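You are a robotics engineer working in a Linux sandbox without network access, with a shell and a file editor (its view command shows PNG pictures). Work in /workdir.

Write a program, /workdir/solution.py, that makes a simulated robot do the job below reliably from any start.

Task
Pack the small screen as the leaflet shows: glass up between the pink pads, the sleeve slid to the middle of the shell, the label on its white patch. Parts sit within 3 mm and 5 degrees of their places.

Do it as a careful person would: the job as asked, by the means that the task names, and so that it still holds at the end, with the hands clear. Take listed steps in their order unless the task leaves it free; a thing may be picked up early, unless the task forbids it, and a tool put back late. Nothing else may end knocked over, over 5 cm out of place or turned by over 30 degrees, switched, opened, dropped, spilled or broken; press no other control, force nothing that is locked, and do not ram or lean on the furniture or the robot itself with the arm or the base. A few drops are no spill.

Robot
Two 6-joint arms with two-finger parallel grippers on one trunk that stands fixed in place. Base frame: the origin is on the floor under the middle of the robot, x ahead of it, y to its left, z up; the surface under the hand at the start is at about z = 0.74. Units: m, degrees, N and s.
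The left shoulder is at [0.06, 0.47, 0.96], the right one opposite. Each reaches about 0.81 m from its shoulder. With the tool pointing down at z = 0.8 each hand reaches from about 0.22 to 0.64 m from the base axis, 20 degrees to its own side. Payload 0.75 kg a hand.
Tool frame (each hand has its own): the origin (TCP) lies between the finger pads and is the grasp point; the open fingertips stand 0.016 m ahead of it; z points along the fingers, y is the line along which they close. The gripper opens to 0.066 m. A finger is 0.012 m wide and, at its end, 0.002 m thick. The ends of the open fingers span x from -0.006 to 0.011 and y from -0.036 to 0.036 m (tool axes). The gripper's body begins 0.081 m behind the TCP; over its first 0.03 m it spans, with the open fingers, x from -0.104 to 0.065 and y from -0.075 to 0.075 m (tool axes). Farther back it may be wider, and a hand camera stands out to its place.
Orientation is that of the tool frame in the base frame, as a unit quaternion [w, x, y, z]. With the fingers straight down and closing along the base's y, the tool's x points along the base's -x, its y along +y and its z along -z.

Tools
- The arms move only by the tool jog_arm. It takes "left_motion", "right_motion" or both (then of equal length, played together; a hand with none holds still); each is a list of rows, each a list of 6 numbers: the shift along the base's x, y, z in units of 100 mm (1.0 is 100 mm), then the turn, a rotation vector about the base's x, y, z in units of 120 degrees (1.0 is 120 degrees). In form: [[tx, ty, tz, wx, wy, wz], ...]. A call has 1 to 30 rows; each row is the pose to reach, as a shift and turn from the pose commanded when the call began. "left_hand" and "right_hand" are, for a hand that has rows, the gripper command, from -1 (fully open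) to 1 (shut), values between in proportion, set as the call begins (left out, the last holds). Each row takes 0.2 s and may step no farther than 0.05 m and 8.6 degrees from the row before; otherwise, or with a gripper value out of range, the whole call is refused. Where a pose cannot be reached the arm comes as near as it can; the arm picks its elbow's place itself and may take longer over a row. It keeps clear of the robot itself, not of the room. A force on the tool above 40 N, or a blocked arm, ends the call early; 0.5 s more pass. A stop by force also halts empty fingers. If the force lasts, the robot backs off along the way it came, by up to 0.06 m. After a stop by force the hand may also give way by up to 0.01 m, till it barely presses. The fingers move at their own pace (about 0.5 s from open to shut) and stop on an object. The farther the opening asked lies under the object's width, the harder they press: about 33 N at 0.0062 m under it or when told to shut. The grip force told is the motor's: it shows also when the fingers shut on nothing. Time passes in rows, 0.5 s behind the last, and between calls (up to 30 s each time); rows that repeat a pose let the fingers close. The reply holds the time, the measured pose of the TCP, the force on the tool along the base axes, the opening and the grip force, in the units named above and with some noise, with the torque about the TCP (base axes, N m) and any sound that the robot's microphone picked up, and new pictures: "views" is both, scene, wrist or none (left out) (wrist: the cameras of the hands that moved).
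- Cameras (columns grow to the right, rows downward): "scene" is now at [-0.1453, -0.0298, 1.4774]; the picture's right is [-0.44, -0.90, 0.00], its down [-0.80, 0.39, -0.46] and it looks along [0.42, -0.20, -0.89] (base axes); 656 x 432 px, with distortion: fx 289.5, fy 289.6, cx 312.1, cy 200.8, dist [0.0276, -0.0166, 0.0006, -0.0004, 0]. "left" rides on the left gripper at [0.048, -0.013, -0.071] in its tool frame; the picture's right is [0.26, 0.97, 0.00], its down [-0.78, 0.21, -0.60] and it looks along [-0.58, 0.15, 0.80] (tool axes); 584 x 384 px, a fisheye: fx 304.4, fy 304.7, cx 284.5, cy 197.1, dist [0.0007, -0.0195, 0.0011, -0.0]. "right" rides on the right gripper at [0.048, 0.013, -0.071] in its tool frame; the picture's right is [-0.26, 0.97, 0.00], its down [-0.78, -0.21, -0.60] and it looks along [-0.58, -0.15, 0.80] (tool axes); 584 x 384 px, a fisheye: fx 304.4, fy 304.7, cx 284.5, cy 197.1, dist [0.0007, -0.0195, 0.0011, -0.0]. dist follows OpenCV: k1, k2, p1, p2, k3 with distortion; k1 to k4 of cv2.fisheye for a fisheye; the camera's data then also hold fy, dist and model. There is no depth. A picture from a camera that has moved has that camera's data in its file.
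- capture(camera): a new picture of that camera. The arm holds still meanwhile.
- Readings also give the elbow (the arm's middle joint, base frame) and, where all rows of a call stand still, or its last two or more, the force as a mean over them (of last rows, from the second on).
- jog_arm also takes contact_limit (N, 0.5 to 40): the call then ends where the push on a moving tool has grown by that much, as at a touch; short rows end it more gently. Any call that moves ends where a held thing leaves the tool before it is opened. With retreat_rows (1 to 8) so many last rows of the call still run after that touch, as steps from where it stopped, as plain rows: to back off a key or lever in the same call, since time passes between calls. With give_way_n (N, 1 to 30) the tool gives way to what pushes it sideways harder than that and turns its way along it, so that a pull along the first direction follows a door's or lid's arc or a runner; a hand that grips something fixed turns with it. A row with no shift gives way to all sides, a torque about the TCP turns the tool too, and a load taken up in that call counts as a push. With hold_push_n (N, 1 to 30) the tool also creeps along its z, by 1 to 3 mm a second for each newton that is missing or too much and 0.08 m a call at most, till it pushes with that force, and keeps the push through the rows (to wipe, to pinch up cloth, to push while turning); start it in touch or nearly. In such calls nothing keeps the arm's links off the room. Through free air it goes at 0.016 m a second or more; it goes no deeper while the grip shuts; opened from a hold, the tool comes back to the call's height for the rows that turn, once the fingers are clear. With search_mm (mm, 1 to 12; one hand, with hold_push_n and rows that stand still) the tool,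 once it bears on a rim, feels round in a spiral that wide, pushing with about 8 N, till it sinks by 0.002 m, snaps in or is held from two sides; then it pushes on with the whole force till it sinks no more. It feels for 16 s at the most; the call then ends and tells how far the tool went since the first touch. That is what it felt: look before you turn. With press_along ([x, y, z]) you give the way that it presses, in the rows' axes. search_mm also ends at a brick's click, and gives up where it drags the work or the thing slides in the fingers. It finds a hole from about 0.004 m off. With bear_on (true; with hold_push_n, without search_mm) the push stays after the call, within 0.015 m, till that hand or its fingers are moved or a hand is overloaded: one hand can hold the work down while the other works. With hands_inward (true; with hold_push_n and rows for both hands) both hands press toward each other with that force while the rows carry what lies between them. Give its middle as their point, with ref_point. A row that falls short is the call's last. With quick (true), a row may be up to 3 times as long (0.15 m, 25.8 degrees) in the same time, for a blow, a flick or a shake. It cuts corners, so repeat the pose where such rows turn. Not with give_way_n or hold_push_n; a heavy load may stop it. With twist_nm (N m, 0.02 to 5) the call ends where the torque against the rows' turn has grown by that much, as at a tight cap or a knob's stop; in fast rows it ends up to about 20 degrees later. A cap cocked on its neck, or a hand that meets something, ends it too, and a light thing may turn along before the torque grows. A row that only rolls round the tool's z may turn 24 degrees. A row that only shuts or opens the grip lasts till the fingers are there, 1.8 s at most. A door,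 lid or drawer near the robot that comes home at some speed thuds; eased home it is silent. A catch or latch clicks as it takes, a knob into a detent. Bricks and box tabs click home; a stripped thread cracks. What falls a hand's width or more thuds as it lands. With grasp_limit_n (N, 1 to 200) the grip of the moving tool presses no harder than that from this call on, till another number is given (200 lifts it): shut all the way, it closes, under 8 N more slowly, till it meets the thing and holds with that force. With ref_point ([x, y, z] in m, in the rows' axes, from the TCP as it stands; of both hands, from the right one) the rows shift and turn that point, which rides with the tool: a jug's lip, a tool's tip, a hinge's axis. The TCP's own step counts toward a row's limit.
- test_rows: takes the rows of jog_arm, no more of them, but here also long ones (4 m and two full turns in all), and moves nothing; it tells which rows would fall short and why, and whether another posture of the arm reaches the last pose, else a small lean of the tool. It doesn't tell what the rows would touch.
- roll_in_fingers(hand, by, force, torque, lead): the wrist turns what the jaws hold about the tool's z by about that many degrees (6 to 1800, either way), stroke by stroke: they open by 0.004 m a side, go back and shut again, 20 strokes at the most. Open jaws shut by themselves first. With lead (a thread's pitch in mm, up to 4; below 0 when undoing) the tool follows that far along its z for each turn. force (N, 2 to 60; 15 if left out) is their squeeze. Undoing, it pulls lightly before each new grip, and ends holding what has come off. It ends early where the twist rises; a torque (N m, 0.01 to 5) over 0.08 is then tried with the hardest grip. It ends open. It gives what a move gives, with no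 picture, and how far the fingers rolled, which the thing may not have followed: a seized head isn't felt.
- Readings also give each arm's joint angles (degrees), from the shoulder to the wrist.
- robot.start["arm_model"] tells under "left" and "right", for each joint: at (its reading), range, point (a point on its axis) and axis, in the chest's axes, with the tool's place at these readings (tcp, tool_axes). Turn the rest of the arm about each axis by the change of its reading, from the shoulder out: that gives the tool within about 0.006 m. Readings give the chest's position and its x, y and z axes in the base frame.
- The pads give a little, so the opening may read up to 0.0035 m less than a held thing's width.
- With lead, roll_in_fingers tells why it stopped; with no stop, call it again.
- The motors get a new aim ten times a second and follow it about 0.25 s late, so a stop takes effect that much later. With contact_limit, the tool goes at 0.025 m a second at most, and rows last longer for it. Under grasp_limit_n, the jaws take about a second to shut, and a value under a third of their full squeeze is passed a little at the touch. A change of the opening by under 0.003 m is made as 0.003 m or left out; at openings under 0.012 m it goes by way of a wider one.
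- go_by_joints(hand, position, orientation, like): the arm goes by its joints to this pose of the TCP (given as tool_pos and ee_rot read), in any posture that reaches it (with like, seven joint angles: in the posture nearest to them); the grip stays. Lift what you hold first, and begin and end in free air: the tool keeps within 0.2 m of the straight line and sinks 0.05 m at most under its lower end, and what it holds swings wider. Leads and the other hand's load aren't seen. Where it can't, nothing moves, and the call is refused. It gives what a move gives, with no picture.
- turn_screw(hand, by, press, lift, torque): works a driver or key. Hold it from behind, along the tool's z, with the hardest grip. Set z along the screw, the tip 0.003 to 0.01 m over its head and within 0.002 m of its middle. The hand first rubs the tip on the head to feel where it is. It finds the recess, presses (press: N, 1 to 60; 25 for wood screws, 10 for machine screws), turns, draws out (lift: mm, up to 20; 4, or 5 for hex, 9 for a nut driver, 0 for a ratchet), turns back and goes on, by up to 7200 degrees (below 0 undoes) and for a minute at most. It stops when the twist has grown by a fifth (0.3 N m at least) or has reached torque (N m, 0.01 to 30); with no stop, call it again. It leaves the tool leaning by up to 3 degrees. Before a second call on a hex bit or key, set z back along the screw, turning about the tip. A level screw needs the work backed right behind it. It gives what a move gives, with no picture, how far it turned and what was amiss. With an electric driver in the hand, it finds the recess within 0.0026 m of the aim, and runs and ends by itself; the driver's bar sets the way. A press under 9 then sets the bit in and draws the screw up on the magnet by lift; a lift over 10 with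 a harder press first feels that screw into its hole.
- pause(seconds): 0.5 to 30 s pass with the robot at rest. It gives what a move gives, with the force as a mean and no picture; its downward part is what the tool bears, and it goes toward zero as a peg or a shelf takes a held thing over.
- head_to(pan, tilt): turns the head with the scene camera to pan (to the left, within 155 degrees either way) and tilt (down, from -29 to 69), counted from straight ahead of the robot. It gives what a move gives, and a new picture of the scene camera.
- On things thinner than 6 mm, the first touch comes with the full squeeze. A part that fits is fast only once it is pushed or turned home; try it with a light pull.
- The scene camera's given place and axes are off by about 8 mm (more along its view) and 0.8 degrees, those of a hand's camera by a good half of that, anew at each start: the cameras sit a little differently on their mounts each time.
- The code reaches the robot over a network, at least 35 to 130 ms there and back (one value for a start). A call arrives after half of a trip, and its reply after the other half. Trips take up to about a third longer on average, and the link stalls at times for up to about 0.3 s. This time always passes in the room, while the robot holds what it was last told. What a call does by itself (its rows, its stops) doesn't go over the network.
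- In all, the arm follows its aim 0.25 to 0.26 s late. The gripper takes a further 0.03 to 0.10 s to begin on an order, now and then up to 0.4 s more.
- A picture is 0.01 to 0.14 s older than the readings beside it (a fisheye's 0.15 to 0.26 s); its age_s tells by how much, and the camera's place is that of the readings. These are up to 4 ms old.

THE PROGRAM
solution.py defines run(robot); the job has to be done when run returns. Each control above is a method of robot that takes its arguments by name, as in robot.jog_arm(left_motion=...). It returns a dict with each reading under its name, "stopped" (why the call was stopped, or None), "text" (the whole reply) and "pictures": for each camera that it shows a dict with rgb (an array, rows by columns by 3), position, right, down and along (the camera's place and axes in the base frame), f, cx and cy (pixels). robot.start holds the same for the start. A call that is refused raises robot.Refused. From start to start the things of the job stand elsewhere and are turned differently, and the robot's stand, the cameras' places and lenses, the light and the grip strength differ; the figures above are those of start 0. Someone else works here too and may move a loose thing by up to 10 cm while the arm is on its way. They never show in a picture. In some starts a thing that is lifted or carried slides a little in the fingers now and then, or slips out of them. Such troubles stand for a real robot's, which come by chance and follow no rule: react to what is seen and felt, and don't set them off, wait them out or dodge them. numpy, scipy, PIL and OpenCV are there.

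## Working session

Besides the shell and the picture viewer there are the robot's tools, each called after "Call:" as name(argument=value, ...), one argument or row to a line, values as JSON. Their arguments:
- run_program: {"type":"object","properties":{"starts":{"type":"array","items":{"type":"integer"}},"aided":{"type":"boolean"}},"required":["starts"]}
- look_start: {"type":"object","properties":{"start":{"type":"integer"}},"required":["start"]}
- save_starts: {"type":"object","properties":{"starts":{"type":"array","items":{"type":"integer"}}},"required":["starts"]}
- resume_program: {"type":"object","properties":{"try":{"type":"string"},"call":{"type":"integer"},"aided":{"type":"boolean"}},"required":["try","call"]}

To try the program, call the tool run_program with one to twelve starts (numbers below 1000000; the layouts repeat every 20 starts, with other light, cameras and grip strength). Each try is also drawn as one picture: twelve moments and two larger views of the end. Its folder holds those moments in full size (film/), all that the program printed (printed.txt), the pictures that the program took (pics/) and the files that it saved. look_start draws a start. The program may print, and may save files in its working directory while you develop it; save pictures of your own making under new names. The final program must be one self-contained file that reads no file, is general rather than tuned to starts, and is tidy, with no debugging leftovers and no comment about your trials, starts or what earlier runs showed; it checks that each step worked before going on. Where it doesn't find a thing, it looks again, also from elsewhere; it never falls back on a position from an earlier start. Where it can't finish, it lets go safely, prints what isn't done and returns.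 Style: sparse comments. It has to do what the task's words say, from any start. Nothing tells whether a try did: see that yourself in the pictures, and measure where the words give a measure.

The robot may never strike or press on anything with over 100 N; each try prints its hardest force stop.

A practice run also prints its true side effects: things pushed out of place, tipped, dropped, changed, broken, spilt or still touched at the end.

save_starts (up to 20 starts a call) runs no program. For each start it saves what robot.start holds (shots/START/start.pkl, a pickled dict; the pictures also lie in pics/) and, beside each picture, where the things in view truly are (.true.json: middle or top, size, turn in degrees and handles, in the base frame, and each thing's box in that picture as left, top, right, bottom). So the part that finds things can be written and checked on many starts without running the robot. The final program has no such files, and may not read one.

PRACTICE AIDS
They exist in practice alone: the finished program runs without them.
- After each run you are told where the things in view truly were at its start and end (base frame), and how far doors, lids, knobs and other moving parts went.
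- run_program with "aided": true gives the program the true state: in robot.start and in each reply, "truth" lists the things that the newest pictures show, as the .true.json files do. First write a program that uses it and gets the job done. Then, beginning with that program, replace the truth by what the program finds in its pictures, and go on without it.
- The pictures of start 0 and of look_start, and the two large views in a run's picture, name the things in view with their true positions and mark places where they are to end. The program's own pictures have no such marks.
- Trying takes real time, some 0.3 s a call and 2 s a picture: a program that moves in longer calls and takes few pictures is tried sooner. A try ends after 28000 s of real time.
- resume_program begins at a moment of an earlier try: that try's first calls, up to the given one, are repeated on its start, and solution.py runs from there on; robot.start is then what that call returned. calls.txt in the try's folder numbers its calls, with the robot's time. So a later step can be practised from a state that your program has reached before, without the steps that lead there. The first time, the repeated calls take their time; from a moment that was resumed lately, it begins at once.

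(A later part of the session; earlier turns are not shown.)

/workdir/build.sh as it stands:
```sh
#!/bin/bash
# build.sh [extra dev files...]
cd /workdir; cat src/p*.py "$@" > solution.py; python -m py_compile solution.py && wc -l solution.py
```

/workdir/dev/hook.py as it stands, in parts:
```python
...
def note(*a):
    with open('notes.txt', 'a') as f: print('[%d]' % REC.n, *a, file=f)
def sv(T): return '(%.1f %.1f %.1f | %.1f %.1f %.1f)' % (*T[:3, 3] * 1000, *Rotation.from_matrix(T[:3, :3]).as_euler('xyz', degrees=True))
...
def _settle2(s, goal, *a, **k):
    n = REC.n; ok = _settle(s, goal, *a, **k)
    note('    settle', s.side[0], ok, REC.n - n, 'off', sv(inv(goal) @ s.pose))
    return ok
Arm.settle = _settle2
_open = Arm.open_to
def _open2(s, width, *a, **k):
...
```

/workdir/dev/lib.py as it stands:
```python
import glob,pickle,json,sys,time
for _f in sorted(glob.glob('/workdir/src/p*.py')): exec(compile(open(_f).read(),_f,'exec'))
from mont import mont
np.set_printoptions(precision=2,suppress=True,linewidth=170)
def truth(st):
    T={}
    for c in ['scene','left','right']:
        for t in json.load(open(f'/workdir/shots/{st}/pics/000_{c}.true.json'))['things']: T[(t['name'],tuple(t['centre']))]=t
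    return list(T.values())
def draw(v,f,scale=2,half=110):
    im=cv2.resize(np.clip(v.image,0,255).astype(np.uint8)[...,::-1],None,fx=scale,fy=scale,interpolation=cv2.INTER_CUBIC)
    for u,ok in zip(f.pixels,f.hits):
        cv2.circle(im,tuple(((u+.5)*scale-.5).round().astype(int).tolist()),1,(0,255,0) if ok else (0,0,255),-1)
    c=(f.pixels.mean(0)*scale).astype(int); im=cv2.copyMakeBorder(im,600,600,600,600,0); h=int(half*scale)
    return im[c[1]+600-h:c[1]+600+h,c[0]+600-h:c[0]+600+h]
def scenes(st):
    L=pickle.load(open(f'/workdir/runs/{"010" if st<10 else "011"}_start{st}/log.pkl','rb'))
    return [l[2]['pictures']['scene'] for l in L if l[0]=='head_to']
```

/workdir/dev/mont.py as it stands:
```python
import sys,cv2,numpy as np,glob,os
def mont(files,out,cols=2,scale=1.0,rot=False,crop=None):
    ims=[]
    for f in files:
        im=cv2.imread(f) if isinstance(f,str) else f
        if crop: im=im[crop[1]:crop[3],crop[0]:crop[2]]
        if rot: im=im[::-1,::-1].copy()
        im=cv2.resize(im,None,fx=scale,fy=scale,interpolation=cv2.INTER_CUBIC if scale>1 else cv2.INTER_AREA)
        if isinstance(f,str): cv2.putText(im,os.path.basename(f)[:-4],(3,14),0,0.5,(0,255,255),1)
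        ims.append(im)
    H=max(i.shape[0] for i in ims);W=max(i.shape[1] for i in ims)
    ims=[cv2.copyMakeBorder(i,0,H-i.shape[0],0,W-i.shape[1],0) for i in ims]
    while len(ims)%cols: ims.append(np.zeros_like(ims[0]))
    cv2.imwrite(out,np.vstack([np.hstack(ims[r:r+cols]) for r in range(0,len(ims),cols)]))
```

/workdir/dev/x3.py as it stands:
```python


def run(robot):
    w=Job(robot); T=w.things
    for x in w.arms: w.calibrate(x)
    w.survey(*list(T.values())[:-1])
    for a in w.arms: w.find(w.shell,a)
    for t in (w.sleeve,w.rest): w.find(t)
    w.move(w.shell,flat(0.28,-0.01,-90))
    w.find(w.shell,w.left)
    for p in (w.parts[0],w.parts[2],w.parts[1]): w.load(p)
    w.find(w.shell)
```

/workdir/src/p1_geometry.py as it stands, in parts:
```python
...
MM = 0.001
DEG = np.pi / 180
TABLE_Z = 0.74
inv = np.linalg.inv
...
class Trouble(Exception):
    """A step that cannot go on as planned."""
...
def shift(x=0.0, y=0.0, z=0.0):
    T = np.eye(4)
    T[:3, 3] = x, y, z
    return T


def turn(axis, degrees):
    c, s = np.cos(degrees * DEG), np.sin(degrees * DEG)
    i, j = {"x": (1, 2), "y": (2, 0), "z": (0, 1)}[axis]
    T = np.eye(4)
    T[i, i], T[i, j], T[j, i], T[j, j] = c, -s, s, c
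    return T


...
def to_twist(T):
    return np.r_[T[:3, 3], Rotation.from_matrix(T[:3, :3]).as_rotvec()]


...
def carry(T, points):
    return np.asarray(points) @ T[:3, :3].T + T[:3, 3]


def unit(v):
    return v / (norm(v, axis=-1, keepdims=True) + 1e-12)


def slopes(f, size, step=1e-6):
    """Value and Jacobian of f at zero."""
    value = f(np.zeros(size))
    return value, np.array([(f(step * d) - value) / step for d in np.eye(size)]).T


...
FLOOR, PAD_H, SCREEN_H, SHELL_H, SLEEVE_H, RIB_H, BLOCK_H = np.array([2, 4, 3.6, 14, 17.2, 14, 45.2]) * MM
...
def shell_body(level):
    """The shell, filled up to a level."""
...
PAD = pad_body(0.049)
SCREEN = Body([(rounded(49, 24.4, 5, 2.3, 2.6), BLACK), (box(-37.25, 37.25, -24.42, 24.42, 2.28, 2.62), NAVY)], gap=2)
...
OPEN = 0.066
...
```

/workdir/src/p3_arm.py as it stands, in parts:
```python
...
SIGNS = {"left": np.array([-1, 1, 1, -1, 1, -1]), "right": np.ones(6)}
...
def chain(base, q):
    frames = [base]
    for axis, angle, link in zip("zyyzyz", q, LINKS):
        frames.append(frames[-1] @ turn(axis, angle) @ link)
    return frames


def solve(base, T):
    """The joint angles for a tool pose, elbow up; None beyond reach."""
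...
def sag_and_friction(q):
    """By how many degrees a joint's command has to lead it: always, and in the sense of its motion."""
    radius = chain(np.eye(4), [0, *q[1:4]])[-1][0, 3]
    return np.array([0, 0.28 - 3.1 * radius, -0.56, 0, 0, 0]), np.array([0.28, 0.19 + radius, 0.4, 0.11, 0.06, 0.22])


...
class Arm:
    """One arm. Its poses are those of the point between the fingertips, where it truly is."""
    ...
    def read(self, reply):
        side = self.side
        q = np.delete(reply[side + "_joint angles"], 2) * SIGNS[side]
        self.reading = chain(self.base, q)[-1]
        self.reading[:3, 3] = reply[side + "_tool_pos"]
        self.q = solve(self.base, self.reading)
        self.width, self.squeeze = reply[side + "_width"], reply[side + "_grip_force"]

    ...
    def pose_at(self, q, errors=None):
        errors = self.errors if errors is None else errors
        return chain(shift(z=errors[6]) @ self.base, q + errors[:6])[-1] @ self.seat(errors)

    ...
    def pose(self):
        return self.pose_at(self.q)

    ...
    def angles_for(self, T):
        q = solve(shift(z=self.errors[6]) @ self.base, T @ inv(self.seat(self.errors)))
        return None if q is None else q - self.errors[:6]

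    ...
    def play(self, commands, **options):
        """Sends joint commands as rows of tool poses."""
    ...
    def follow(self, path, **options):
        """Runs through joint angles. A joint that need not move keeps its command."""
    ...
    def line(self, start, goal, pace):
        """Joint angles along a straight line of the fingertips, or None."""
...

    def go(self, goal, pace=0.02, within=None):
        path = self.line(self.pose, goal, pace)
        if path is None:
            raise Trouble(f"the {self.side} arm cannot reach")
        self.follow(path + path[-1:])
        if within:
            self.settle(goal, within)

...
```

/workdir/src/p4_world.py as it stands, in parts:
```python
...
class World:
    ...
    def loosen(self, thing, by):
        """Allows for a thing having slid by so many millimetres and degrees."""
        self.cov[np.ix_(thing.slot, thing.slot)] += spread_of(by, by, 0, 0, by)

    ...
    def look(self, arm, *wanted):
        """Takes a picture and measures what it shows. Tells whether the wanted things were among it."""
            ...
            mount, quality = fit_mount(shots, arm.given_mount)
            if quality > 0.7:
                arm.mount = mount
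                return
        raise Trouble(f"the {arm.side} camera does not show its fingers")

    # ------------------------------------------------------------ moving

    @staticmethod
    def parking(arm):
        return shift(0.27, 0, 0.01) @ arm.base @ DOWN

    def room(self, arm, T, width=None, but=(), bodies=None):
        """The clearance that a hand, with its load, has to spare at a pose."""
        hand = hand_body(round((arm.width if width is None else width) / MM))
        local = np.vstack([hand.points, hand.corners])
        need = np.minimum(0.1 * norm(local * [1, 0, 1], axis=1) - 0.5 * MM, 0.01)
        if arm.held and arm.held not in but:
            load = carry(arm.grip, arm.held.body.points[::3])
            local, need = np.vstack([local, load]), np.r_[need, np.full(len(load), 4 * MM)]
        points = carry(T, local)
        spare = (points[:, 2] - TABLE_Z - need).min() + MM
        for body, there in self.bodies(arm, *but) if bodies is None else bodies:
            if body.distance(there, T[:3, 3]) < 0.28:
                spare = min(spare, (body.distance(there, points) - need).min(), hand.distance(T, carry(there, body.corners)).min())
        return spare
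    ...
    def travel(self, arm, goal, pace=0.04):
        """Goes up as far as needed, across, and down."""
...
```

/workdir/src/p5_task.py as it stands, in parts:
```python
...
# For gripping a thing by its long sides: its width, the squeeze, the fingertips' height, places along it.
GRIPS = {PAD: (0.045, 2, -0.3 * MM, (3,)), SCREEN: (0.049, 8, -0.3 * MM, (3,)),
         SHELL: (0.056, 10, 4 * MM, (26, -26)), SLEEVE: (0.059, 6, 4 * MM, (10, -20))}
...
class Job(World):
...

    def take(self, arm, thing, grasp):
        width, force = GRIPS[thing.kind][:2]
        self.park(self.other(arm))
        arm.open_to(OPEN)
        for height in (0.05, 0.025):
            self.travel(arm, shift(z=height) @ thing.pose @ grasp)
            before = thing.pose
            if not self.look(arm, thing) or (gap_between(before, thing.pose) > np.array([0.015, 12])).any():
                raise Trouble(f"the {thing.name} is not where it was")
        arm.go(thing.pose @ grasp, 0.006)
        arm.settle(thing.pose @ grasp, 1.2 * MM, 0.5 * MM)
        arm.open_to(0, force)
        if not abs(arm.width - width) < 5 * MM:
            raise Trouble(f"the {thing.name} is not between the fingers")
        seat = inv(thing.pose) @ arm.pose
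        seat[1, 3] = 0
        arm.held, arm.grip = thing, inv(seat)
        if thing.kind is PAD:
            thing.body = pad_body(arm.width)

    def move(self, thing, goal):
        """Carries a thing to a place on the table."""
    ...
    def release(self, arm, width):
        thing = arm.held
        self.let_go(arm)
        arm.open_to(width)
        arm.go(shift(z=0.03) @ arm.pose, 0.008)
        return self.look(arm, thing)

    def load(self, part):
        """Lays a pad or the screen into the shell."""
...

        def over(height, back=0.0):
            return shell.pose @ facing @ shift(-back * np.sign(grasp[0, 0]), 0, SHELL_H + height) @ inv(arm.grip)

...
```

```bash
cd /workdir/dev; cat > j2.py <<'E'
from lib import *
L=[l for l in pickle.load(open('/workdir/runs/020_start12/log.pkl','rb')) if l[0] not in('dev','fit')]
st=L[0][2]; side='left'; base=shift(*np.add(st["chest position"], st["arm_model"][side]["point"][1]))
def rd(r):
    q=np.delete(r[side+"_joint angles"],2)*SIGNS[side]; T=chain(base,q)[-1]; T[:3,3]=r[side+'_tool_pos']; return T
cmd=rd(st)
for n,(name,k,r) in enumerate(L[:92]):
    rows=k.get(side+'_motion')
    if rows:
        x=np.array(rows[-1]); T=cmd.copy(); T[:3,3]+=x[:3]/10; T[:3,:3]=cv2.Rodrigues(x[3:]*120*DEG)[0]@cmd[:3,:3]; cmd=T
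    if n>26:
        q=np.delete(r[side+"_joint angles"],2)*SIGNS[side]
        print(n,name[:3],'%.1f'%r['t'],q,(solve(base,cmd)-q).round(2),(np.array(r[side+'_tool_pos'])*1000).round(1),((chain(base,q)[-1][:3,3]-r[side+'_tool_pos'])*1000).round(1),r[side+'_ee_rot'])
print(L[30][2]['text'])
E
python j2.py
```

```text
27 jog 28.8 [-65.4  43.2  66.4  -0.2  70.   -0.4] [-0.21 -0.53 -0.91  0.2   0.15  0.24] [280.9 -14.6 837.2] [ 0.1 -0.1  0.3] [0.001, 0.537, 0.843, -0.003]
28 jog 30.2 [-65.4  43.8  67.2  -0.1  68.6  -0.3] [-0.21 -0.33 -0.46  0.15  0.22  0.14] [280.9 -14.  827.6] [0.1 0.1 0.4] [0.003, 0.537, 0.843, -0.003]
29 pau 31.3 [-65.4  43.9  67.2  -0.1  68.6  -0.3] [-0.21 -0.43 -0.46  0.15  0.22  0.14] [280.8 -13.9 827.3] [ 0.1  0.2 -0.2] [0.003, 0.537, 0.843, -0.003]
30 pau 32.4 [-65.4  43.9  67.3  -0.1  68.6  -0.3] [-0.21 -0.43 -0.56  0.15  0.22  0.14] [280.9 -13.8 827.2] [-0.2  0.6 -0.6] [0.003, 0.537, 0.843, -0.003]
31 pau 33.5 [-65.4  43.9  67.3  -0.1  68.6  -0.3] [-0.21 -0.43 -0.56  0.15  0.22  0.14] [280.8 -13.7 827. ] [-0.1  0.5 -0.4] [0.002, 0.537, 0.843, -0.002]
32 pau 34.6 [-65.4  43.9  67.3  -0.1  68.5  -0.3] [-0.21 -0.43 -0.56  0.15  0.32  0.14] [280.7 -13.6 826.7] [ 0.1  0.1 -0.1] [0.002, 0.537, 0.843, -0.002]
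33 pau 35.7 [-65.5  43.9  67.3  -0.1  68.5  -0.3] [-0.11 -0.43 -0.56  0.15  0.32  0.14] [280.5 -13.6 826.4] [-0.5 -0.3  0.2] [0.002, 0.537, 0.843, -0.002]
34 pau 36.8 [-65.5  43.9  67.3  -0.1  68.5  -0.3] [-0.11 -0.43 -0.56  0.15  0.32  0.14] [280.4 -13.5 826.2] [-0.4 -0.4  0.4] [0.001, 0.538, 0.843, -0.002]
35 pau 37.9 [-65.5  44.   67.4  -0.1  68.5  -0.3] [-0.11 -0.53 -0.66  0.15  0.32  0.14] [280.3 -13.4 826. ] [-0.6  0.2 -0.8] [0.001, 0.538, 0.843, -0.002]
36 pau 39.0 [-65.5  44.   67.4  -0.1  68.5  -0.3] [-0.11 -0.53 -0.66  0.15  0.32  0.14] [280.3 -13.2 825.8] [-0.6  0.  -0.6] [0.001, 0.538, 0.843, -0.002]
37 pau 40.1 [-65.5  44.   67.4  -0.1  68.5  -0.3] [-0.11 -0.53 -0.66  0.15  0.32  0.14] [280.2 -13.2 825.6] [-0.5  0.  -0.4] [0.0, 0.538, 0.843, -0.001]
38 pau 41.2 [-65.5  44.   67.4  -0.1  68.5  -0.3] [-0.11 -0.53 -0.66  0.15  0.32  0.14] [280.1 -13.1 825.4] [-0.4 -0.1 -0.2] [0.0, 0.538, 0.843, -0.001]
39 pau 42.3 [-65.5  44.   67.4  -0.1  68.5  -0.3] [-0.11 -0.53 -0.66  0.15  0.32  0.14] [280.  -13.1 825. ] [-0.3 -0.1  0.2] [0.0, 0.538, 0.843, -0.001]
40 pau 43.4 [-65.5  44.   67.4  -0.1  68.5  -0.3] [-0.11 -0.53 -0.66  0.15  0.32  0.14] [280.  -13.1 824.9] [-0.3 -0.1  0.3] [0.0, 0.538, 0.843, -0.001]
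41 pau 44.4 [-65.5  44.   67.4  -0.1  68.5  -0.3] [-0.11 -0.53 -0.66  0.15  0.32  0.14] [279.9 -13.  824.7] [-0.2 -0.2  0.5] [0.0, 0.538, 0.843, -0.001]
42 pau 45.5 [-65.5  44.   67.5  -0.1  68.5  -0.3] [-0.11 -0.53 -0.76  0.15  0.32  0.14] [279.9 -13.  824.5] [-0.5  0.3  0.2] [0.0, 0.538, 0.843, -0.001]
43 jog 46.5 [-65.5  44.   67.5  -0.1  68.5  -0.3] [-0.11 -0.53 -0.76  0.15  0.47  0.14] [279.9 -12.8 824.5] [-0.5  0.1  0.2] [0.0, 0.538, 0.843, -0.001]
44 pau 47.6 [-65.5  44.1  67.5  -0.1  68.5  -0.3] [-0.11 -0.63 -0.76  0.15  0.47  0.14] [279.9 -12.8 824.4] [-0.6  0.3 -0.6] [0.0, 0.538, 0.843, -0.001]
45 pau 48.7 [-65.5  44.1  67.5  -0.1  68.5  -0.3] [-0.11 -0.63 -0.76  0.15  0.47  0.14] [279.8 -12.7 824.2] [-0.5  0.2 -0.4] [0.0, 0.538, 0.843, 0.0]
46 pau 49.8 [-65.5  44.1  67.5  -0.1  68.5  -0.3] [-0.11 -0.63 -0.76  0.15  0.47  0.14] [279.7 -12.7 824.1] [-0.4  0.2 -0.3] [0.0, 0.539, 0.843, 0.0]
47 pau 50.9 [-65.5  44.1  67.5  -0.   68.5  -0.3] [-0.11 -0.63 -0.76  0.05  0.47  0.14] [279.7 -12.6 824. ] [-0.1  0.2 -0.2] [0.0, 0.539, 0.843, 0.0]
48 pau 52.0 [-65.5  44.1  67.5  -0.   68.5  -0.3] [-0.11 -0.63 -0.76  0.05  0.47  0.14] [279.6 -12.4 823.8] [ 0.  0. -0.] [-0.001, 0.539, 0.843, 0.0]
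49 pau 53.1 [-65.5  44.1  67.5  -0.   68.5  -0.3] [-0.11 -0.63 -0.76  0.05  0.47  0.14] [279.6 -12.4 823.7] [0.  0.  0.1] [-0.001, 0.539, 0.843, 0.0]
50 jog 54.1 [-65.5  44.1  67.5  -0.   68.4  -0.3] [-0.11 -0.63 -0.76  0.05  0.72  0.14] [279.7 -12.7 823.6] [0.1 0.  0.2] [0.0, 0.539, 0.843, 0.0]
51 pau 55.2 [-65.5  44.1  67.6  -0.   68.4  -0.3] [-0.11 -0.63 -0.86  0.05  0.72  0.14] [279.6 -12.6 823.4] [-0.1  0.4 -0.1] [0.0, 0.539, 0.843, 0.0]
52 pau 56.3 [-65.5  44.1  67.6  -0.   68.4  -0.3] [-0.11 -0.63 -0.86  0.05  0.72  0.14] [279.3 -12.6 823.3] [0.2 0.4 0. ] [0.0, 0.539, 0.843, 0.0]
53 pau 57.4 [-65.5  44.1  67.6  -0.   68.4  -0.3] [-0.11 -0.63 -0.86  0.05  0.72  0.14] [279.2 -12.5 823.2] [0.3 0.3 0.1] [0.0, 0.539, 0.843, 0.0]
54 pau 58.5 [-65.5  44.1  67.6  -0.   68.4  -0.3] [-0.11 -0.63 -0.86  0.05  0.72  0.14] [279.2 -12.5 823. ] [0.3 0.3 0.3] [-0.001, 0.539, 0.843, 0.0]
55 pau 59.6 [-65.6  44.1  67.6  -0.   68.3  -0.3] [-0.01 -0.63 -0.86  0.05  0.82  0.14] [279.1 -12.4 822.9] [-0.3 -0.5  0.4] [-0.001, 0.539, 0.843, 0.0]
56 pau 60.7 [-65.6  44.1  67.7  -0.   68.3  -0.3] [-0.01 -0.63 -0.96  0.05  0.82  0.14] [279.  -12.3 822.8] [-0.4 -0.1  0. ] [-0.001, 0.539, 0.843, 0.0]
57 jog 61.6 [-65.6  44.1  67.7   0.1  69.   -0.3] [-0.01 -0.63 -0.96 -0.05  0.27  0.14] [278.4 -10.  822.8] [-0.5 -0.   0. ] [-0.005, 0.54, 0.842, 0.005]
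58 pau 62.8 [-65.6  44.2  67.6   0.1  69.   -0.3] [-0.01 -0.73 -0.86 -0.05  0.27  0.14] [278.4 -10.1 822.8] [-0.4 -0.2 -0.4] [-0.005, 0.54, 0.842, 0.005]
59 pau 63.8 [-65.6  44.2  67.6   0.1  69.   -0.3] [-0.01 -0.73 -0.86 -0.05  0.27  0.14] [278.4 -10.1 822.8] [-0.4 -0.2 -0.4] [-0.005, 0.54, 0.842, 0.005]
60 pau 64.9 [-65.6  44.2  67.6   0.1  69.   -0.3] [-0.01 -0.73 -0.86 -0.05  0.27  0.14] [278.4 -10.2 822.8] [-0.4 -0.1 -0.4] [-0.005, 0.54, 0.842, 0.005]
61 pau 66.0 [-65.6  44.2  67.6   0.1  69.   -0.3] [-0.01 -0.73 -0.86 -0.05  0.27  0.14] [278.4 -10.2 822.7] [-0.4 -0.1 -0.3] [-0.005, 0.54, 0.842, 0.005]
62 pau 67.1 [-65.6  44.2  67.6   0.1  69.   -0.3] [-0.01 -0.73 -0.86 -0.05  0.27  0.14] [278.4 -10.3 822.7] [-0.4 -0.  -0.3] [-0.005, 0.54, 0.842, 0.005]
63 pau 68.2 [-65.6  44.2  67.6   0.1  69.   -0.3] [-0.01 -0.73 -0.86 -0.05  0.27  0.14] [278.4 -10.3 822.7] [-0.4 -0.  -0.3] [-0.005, 0.54, 0.842, 0.005]
64 jog 69.2 [-65.6  44.2  67.6   0.1  69.1  -0.3] [-0.01 -0.73 -0.86 -0.05  0.32  0.14] [278.3 -10.2 822.6] [-0.4  0.2 -0.2] [-0.005, 0.54, 0.842, 0.005]
65 pau 70.3 [-65.6  44.2  67.6   0.1  69.   -0.3] [-0.01 -0.73 -0.86 -0.05  0.42  0.14] [278.2 -10.1 822.4] [-0.2 -0.2  0. ] [-0.005, 0.54, 0.842, 0.005]
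66 pau 71.4 [-65.6  44.2  67.6   0.1  69.   -0.3] [-0.01 -0.73 -0.86 -0.05  0.42  0.14] [278.1 -10.  822.3] [-0.1 -0.3  0.1] [-0.005, 0.54, 0.842, 0.005]
67 pau 72.5 [-65.6  44.2  67.7   0.1  69.   -0.3] [-0.01 -0.73 -0.96 -0.05  0.42  0.14] [278.2 -10.  821.9] [-0.4  0.2  0. ] [-0.006, 0.54, 0.842, 0.005]
68 pau 73.7 [-65.6  44.2  67.7   0.1  69.   -0.3] [-0.01 -0.73 -0.96 -0.05  0.42  0.14] [278.1  -9.9 821.8] [-0.3  0.1  0.1] [-0.006, 0.54, 0.842, 0.005]
69 pau 74.8 [-65.6  44.2  67.7   0.1  69.   -0.3] [-0.01 -0.73 -0.96 -0.05  0.42  0.14] [278.1  -9.9 821.8] [-0.3  0.1  0.1] [-0.006, 0.54, 0.842, 0.005]
70 pau 75.9 [-65.6  44.2  67.7   0.1  69.   -0.3] [-0.01 -0.73 -0.96 -0.05  0.42  0.14] [278.1  -9.9 821.7] [-0.3  0.1  0.2] [-0.006, 0.54, 0.842, 0.005]
71 jog 76.9 [-65.6  44.2  67.7  -0.   69.1  -0.3] [-0.01 -0.73 -0.96  0.05  0.02  0.14] [277.4  -9.9 821.8] [-0.   0.3  0.1] [-0.007, 0.539, 0.842, 0.004]
72 pau 78.0 [-65.6  44.2  67.6  -0.   69.1  -0.3] [-0.01 -0.73 -0.86  0.05  0.02  0.14] [277.5 -10.  821.9] [ 0.1 -0.1  0.5] [-0.007, 0.539, 0.842, 0.004]
73 pau 79.1 [-65.6  44.2  67.6  -0.   69.1  -0.3] [-0.01 -0.73 -0.86  0.05  0.02  0.14] [277.5 -10.1 821.9] [ 0.1 -0.   0.5] [-0.007, 0.539, 0.842, 0.004]
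74 pau 80.2 [-65.6  44.2  67.6  -0.   69.1  -0.3] [-0.01 -0.73 -0.86  0.05  0.02  0.14] [277.5 -10.2 822. ] [0.1 0.1 0.4] [-0.007, 0.539, 0.842, 0.004]
75 pau 81.3 [-65.6  44.3  67.6  -0.   69.1  -0.3] [-0.01 -0.83 -0.86  0.05  0.02  0.14] [277.5 -10.2 822. ] [-0.   0.3 -0.5] [-0.007, 0.539, 0.842, 0.004]
76 pau 82.4 [-65.6  44.3  67.6  -0.   69.1  -0.3] [-0.01 -0.83 -0.86  0.05  0.02  0.14] [277.5 -10.3 822. ] [-0.   0.4 -0.5] [-0.007, 0.539, 0.842, 0.004]
77 pau 83.5 [-65.6  44.3  67.6  -0.1  69.1  -0.3] [-0.01 -0.83 -0.86  0.15  0.02  0.14] [277.5 -10.3 822. ] [-0.3  0.3 -0.5] [-0.007, 0.539, 0.842, 0.004]
78 jog 84.5 [-65.6  44.3  67.6  -0.   69.   -0.3] [-0.01 -0.83 -0.86  0.05 -0.18  0.14] [277.9 -10.7 822.1] [-0.3  0.5 -0.6] [-0.006, 0.54, 0.842, 0.004]
79 pau 85.5 [-65.6  44.3  67.5  -0.   69.   -0.3] [-0.01 -0.83 -0.76  0.05 -0.18  0.14] [277.9 -10.7 822.1] [-0.  -0.  -0.1] [-0.006, 0.54, 0.842, 0.004]
80 pau 86.6 [-65.6  44.3  67.5  -0.   69.   -0.3] [-0.01 -0.83 -0.76  0.05 -0.18  0.14] [277.9 -10.8 822.1] [-0.   0.1 -0.1] [-0.005, 0.539, 0.842, 0.003]
81 pau 87.7 [-65.6  44.3  67.5  -0.   69.   -0.3] [-0.01 -0.83 -0.76  0.05 -0.18  0.14] [277.9 -10.8 822.1] [-0.   0.1 -0.1] [-0.005, 0.539, 0.842, 0.003]
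82 pau 88.8 [-65.6  44.3  67.5  -0.   69.   -0.3] [-0.01 -0.83 -0.76  0.05 -0.18  0.14] [277.9 -10.8 822.1] [-0.   0.1 -0.1] [-0.005, 0.539, 0.842, 0.003]
83 pau 89.9 [-65.6  44.3  67.5   0.1  69.   -0.3] [-0.01 -0.83 -0.76 -0.05 -0.18  0.14] [278.  -10.9 822.1] [ 0.2  0.3 -0.1] [-0.005, 0.539, 0.842, 0.004]
84 pau 91.0 [-65.6  44.3  67.5   0.1  69.   -0.3] [-0.01 -0.83 -0.76 -0.05 -0.18  0.14] [278.  -10.9 822.1] [ 0.2  0.3 -0.1] [-0.005, 0.539, 0.842, 0.004]
85 jog 92.0 [-65.6  44.3  67.7   0.1  68.1  -0.3] [-0.01 -0.83 -0.96 -0.05  0.42  0.14] [278.8 -13.  821.2] [ 0.2  0.5 -0.2] [0.0, 0.54, 0.842, 0.001]
86 pau 93.1 [-65.6  44.3  67.7   0.1  68.1  -0.3] [-0.01 -0.83 -0.96 -0.05  0.42  0.14] [278.8 -12.9 821.1] [ 0.2  0.4 -0.1] [0.0, 0.54, 0.842, 0.001]
87 pau 94.2 [-65.6  44.3  67.7   0.1  68.1  -0.3] [-0.01 -0.83 -0.96 -0.05  0.42  0.14] [278.7 -12.8 821. ] [ 0.3  0.3 -0. ] [0.0, 0.54, 0.842, 0.001]
88 pau 95.3 [-65.6  44.3  67.7   0.1  68.1  -0.3] [-0.01 -0.83 -0.96 -0.05  0.42  0.14] [278.6 -12.8 821. ] [ 0.4  0.3 -0. ] [-0.001, 0.54, 0.842, 0.001]
89 pau 96.4 [-65.6  44.3  67.8   0.1  68.1  -0.3] [-0.01 -0.83 -1.06 -0.05  0.42  0.14] [278.6 -12.7 820.9] [ 0.2  0.7 -0.4] [-0.001, 0.54, 0.842, 0.001]
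90 pau 97.5 [-65.6  44.3  67.8  -0.   68.1  -0.3] [-0.01 -0.83 -1.06  0.05  0.42  0.14] [278.5 -12.7 820.9] [-0.   0.6 -0.4] [-0.001, 0.54, 0.842, 0.001]
91 pau 98.6 [-65.6  44.3  67.8  -0.   68.1  -0.3] [-0.01 -0.83 -1.06  0.05  0.42  0.14] [278.5 -12.7 820.9] [-0.   0.6 -0.4] [-0.001, 0.54, 0.842, 0.001]
t: 32.4
left_tool_pos: [0.2809, -0.0138, 0.8272]
left_ee_rot: [0.003, 0.537, 0.843, -0.003]
left_ft_force: [-0.1, 0.2, 1.2]
left_mean force: [0.21, -0.38, 1.34]
left_torque: [0.02, 0.03, 0.02]
left_width: 0.066
left_grip_force: 0.1
left_joint angles: [65.4, 43.9, 0.0, 67.3, 0.1, 68.6, 0.3]
left_elbow: [0.1641, 0.242, 1.135]
right_tool_pos: [0.3854, -0.1578, 0.9682]
right_ee_rot: [-0.015, -0.002, 1.0, -0.014]
right_ft_force: [-0.7, -0.5, 0.7]
right_mean force: [-0.63, -0.52, 0.26]
right_torque: [0.02, 0.01, -0.03]
right_width: 0.066
right_grip_force: 0.0
right_joint angles: [43.8, 21.1, 0.0, 78.7, 0.0, 82.6, 43.5]
right_elbow: [0.1779, -0.357, 1.218]
chest position: [-0.0002, 0.0, 0.9599]
chest axes: [[1.0, 0.0, 0.0], [0.0, 1.0, 0.0], [0.0, 0.0, 1.0]]
head pan, tilt: [-4.3, 53.2]
```

```bash
cd /workdir; python - <<'E'
import re
p='src/p3_arm.py'; s=open(p).read()
i=s.index('    def go(self, goal')
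s=s[:i]+'''    def go(self, goal, pace=0.02):
        path = self.line(self.pose, goal, pace)
        if path is None:
            raise Trouble(f"the {self.side} arm cannot reach")
        self.follow(path + path[-1:])

    def relaxed(self):
        """The command that leaves no joint straining against its friction."""
        return self.q + sag_and_friction(self.q)[0]

    def levers(self, point=(0, 0, 0)):
        """How a point of the hand moves for each degree of the three big joints."""
        return slopes(lambda d: carry(self.pose_at(self.q + np.r_[d, 0, 0, 0]), point), 3)[1]

    def nudge(self, miss):
        """Moves joints by a little. The wrist goes in jerks, so it rests unless it is asked to move."""
        command, relaxed, friction = solve(self.base, self.command), self.relaxed(), sag_and_friction(self.q)[1]
        slack = np.maximum(0.75 * friction - np.sign(miss) * (command - relaxed), 0)
        command = command + 0.75 * miss + np.sign(miss) * slack
        command[3:] = np.where(miss[3:] == 0, relaxed[3:], command[3:])
        self.play([command] * 2)

    def settle(self, goal, within, point=(0, 0, 0), axes=np.eye(3)):
        """Creeps in free air until a point of the hand is in place, within limits (mm) along the axes."""
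        limits = np.multiply(within, MM)
        for attempt in range(25):
            wrist = np.r_[(self.angles_for(goal) - self.q)[3:5], to_twist(inv(self.pose) @ goal)[5] / DEG]
            wrist[np.abs(wrist) < np.multiply((0.9, 0.9, 0.25), 1 if attempt < 8 else 3)] = 0
            off = inv(axes) @ (carry(goal, point) - carry(self.pose, point))
            if wrist.any():
                self.nudge(np.r_[0, 0, 0, wrist])
            elif (np.abs(off) > limits).any():
                miss = np.linalg.solve(self.levers(point), axes @ np.where(np.abs(off) > limits / 2, off, 0))
                self.nudge(np.r_[np.where(np.abs(miss) > 0.025, miss, 0), 0, 0, 0])
            else:
                return

    def sink_to(self, height):
        """Lowers the fingertips by the shoulder alone, which keeps them on a smooth arc."""
        shoulder = np.arange(6) == 1
        for _ in range(3):
            depth = self.pose[2, 3] - height
            if depth < 0.4 * MM:
                return
            (sag, friction), count = sag_and_friction(self.q), int(depth / (1.5 * MM)) + 1
            start = np.where(shoulder, np.maximum(solve(self.base, self.command), self.q + sag + 0.7 * friction),
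                             self.relaxed())
            step = shoulder * -depth / self.levers()[2, 1]
            self.play([start + step * min(1, (i + 1) / count) for i in range(min(count + 1, 30))])

    def open_to(self, width, force=None):
        options = {self.side + "_hand": 1 - 2 * width / OPEN, **({"grasp_limit_n": force} if force else {})}
        self.play([self.relaxed()] * (8 if force else 3), **options)
'''
s=s.replace("np.array([0.28, 0.19 + radius, 0.4, 0.11, 0.06, 0.22])","np.array([0.28, 0.19 + radius, 0.4, 0.11, 0.2, 0.22])")
open(p,'w').write(s)

p='src/p5_task.py'; s=open(p).read()
s=s.replace("GRIPS = {PAD: (0.045, 2, -0.3 * MM, (3,)), SCREEN: (0.049, 8, -0.3 * MM, (3,)),","GRIPS = {PAD: (0.044, 3, -1.2 * MM, (3,)), SCREEN: (0.049, 10, -1.2 * MM, (3,)),")
s=s.replace('''        arm.go(thing.pose @ grasp, 0.006)
        arm.settle(thing.pose @ grasp, 1.2 * MM, 0.5 * MM)
        arm.open_to(0, force)
''','''        goal = thing.pose @ grasp
        self.descend(arm, goal, 1.5)
        arm.open_to(0, force)
''')
s=s.replace('''    def take(self''','''    @staticmethod
    def descend(arm, goal, within):
        """Comes down to a pose, the last of the way on the shoulder's arc."""
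        way = arm.levers()[:, 1]
        above = shift(*way * 3 * MM / way[2]) @ goal
        arm.go(above, 0.006)
        arm.settle(above, (within, within, 2), axes=np.c_[goal[:3, :2], unit(way)])
        arm.sink_to(goal[2, 3])

    def take(self''')
i=s.index('        def over(height')
s=s[:i]+'''        # The end that the shoulder's arc leads with goes in first and draws the shell into line.
        inward = np.sign((arm.base - shell.pose)[:2, 3] @ there[:2, 0])
        end = shift(inward * 49 * MM)

        def over(height, inside):
            low_end = shell.pose @ facing @ shift(inward * (POCKET_HALF - inside), 0, SHELL_H + height)
            return low_end @ turn("y", inward * DIP) @ inv(end) @ inv(arm.grip)

        self.travel(arm, over(0.012, -0.03), 0.025)
        assert self.look(arm, part, shell)
        arm.go(over(0.005, -0.01), 0.008)
        self.look(arm, part, shell)
        point = (arm.grip @ end)[:3, 3]
        way = arm.levers(point)[:, 1]
        gate = shift(*way * 2 * MM / way[2]) @ over(0, 1.8 * MM)
        arm.go(gate, 0.005)
        arm.settle(gate, (0.7, 0.25, 1), point, np.c_[shell.pose[:3, :2], unit(way)])
        note('gate', sv(inv(shell.pose @ facing) @ arm.pose @ arm.grip @ end))
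        arm.sink_to(TABLE_Z + self.level + 1.2 * MM)
        note('down', sv(inv(shell.pose @ facing) @ arm.pose @ arm.grip))
        self.look(arm, part)
        self.loosen(shell, 3)
        self.release(arm, 0.06)
        self.look(arm, shell, part)
        note('seat', sv(inv(shell.pose @ facing @ shift(z=self.level)) @ part.pose))
        self.level += SCREEN_H if part.kind is SCREEN else PAD_H
        part.pose, shell.body, shell.look = None, shell_body(self.level), "loaded"
'''
s=s.replace("LANE = ","POCKET_HALF, DIP = 49.8 * MM, 4\nLANE = ")
open(p,'w').write(s)

p='dev/hook.py'; s=open(p).read()
s=s.replace("note('    settle', s.side[0], ok, REC.n - n,","note('    settle', s.side[0], REC.n - n,")
s=s.replace("_open = Arm.open_to","""_sink = Arm.sink_to
def _sink2(s, h):
    n = REC.n; p = s.pose; _sink(s, h)
    note('    sink', s.side[0], REC.n - n, 'off %.1f' % ((s.pose[2, 3] - h) * 1000), 'moved', sv(inv(p) @ s.pose))
Arm.sink_to = _sink2
_open = Arm.open_to""")
open(p,'w').write(s)
E
sed -i 's/flat(0.28,-0.01,-90)/flat(0.28,-0.01,-65)/' dev/x3.py; ./build.sh dev/x3.py dev/hook.py
```

```text
1176 solution.py
```

Call:
run_program(
  starts=[12],
)

```text
start 12: the program ran to its end; ended at 65 s after 38 calls; force stops 0; side effects: none; picture: runs/021_start12/film.png
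truly, at the start (base frame, m): moulded screen shell middle [0.382, -0.034, 0.747], turned 167.0 degrees; foam pad middle [0.336, 0.126, 0.756], turned 3.0 degrees; small phone screen middle [0.33, 0.221, 0.756], turned 3.0 degrees; foam pad middle [0.325, 0.316, 0.756], turned 3.0 degrees; card sleeve middle [0.43, -0.217, 0.749], turned -169.0 degrees; sleeve label middle [0.53, -0.309, 0.785], turned -34.0 degrees; label block middle [0.552, -0.324, 0.762], turned -124.0 degrees; ribbed pad rest middle [0.33, 0.221, 0.747], turned -87.0 degrees; sleeve leaflet middle [0.631, 0.078, 0.873], turned -70.0 degrees
truly, at the end (base frame, m): moulded screen shell middle [0.42, -0.105, 0.747], turned 166.0 degrees; foam pad middle [0.336, 0.126, 0.756], turned 3.0 degrees; small phone screen middle [0.33, 0.221, 0.756], turned 3.0 degrees; foam pad middle [0.325, 0.316, 0.756], turned 3.0 degrees; card sleeve middle [0.43, -0.217, 0.749], turned -169.0 degrees; sleeve label middle [0.53, -0.309, 0.785], turned -34.0 degrees; sleeve leaflet middle [0.631, 0.078, 0.873], turned -70.0 degrees; ribbed pad rest middle [0.33, 0.221, 0.747], turned -87.0 degrees; label block middle [0.552, -0.324, 0.762], turned -124.0 degrees
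Traceback (most recent call last):
  File "solution.py", line 1174, in run
    try: _run(REC)
         ~~~~^^^^^
  File "solution.py", line 1107, in run
    w.move(w.shell,flat(0.28,-0.01,-65))
    ~~~~~~^^^^^^^^^^^^^^^^^^^^^^^^^^^^^^
  File "solution.py", line 1048, in move
    self.take(arm, thing, grasp)
    ~~~~~~~~~^^^^^^^^^^^^^^^^^^^
  File "solution.py", line 1030, in take
    raise Trouble(f"the {thing.name} is not where it was")
<run_path>.Trouble: the shell is not where it was
```

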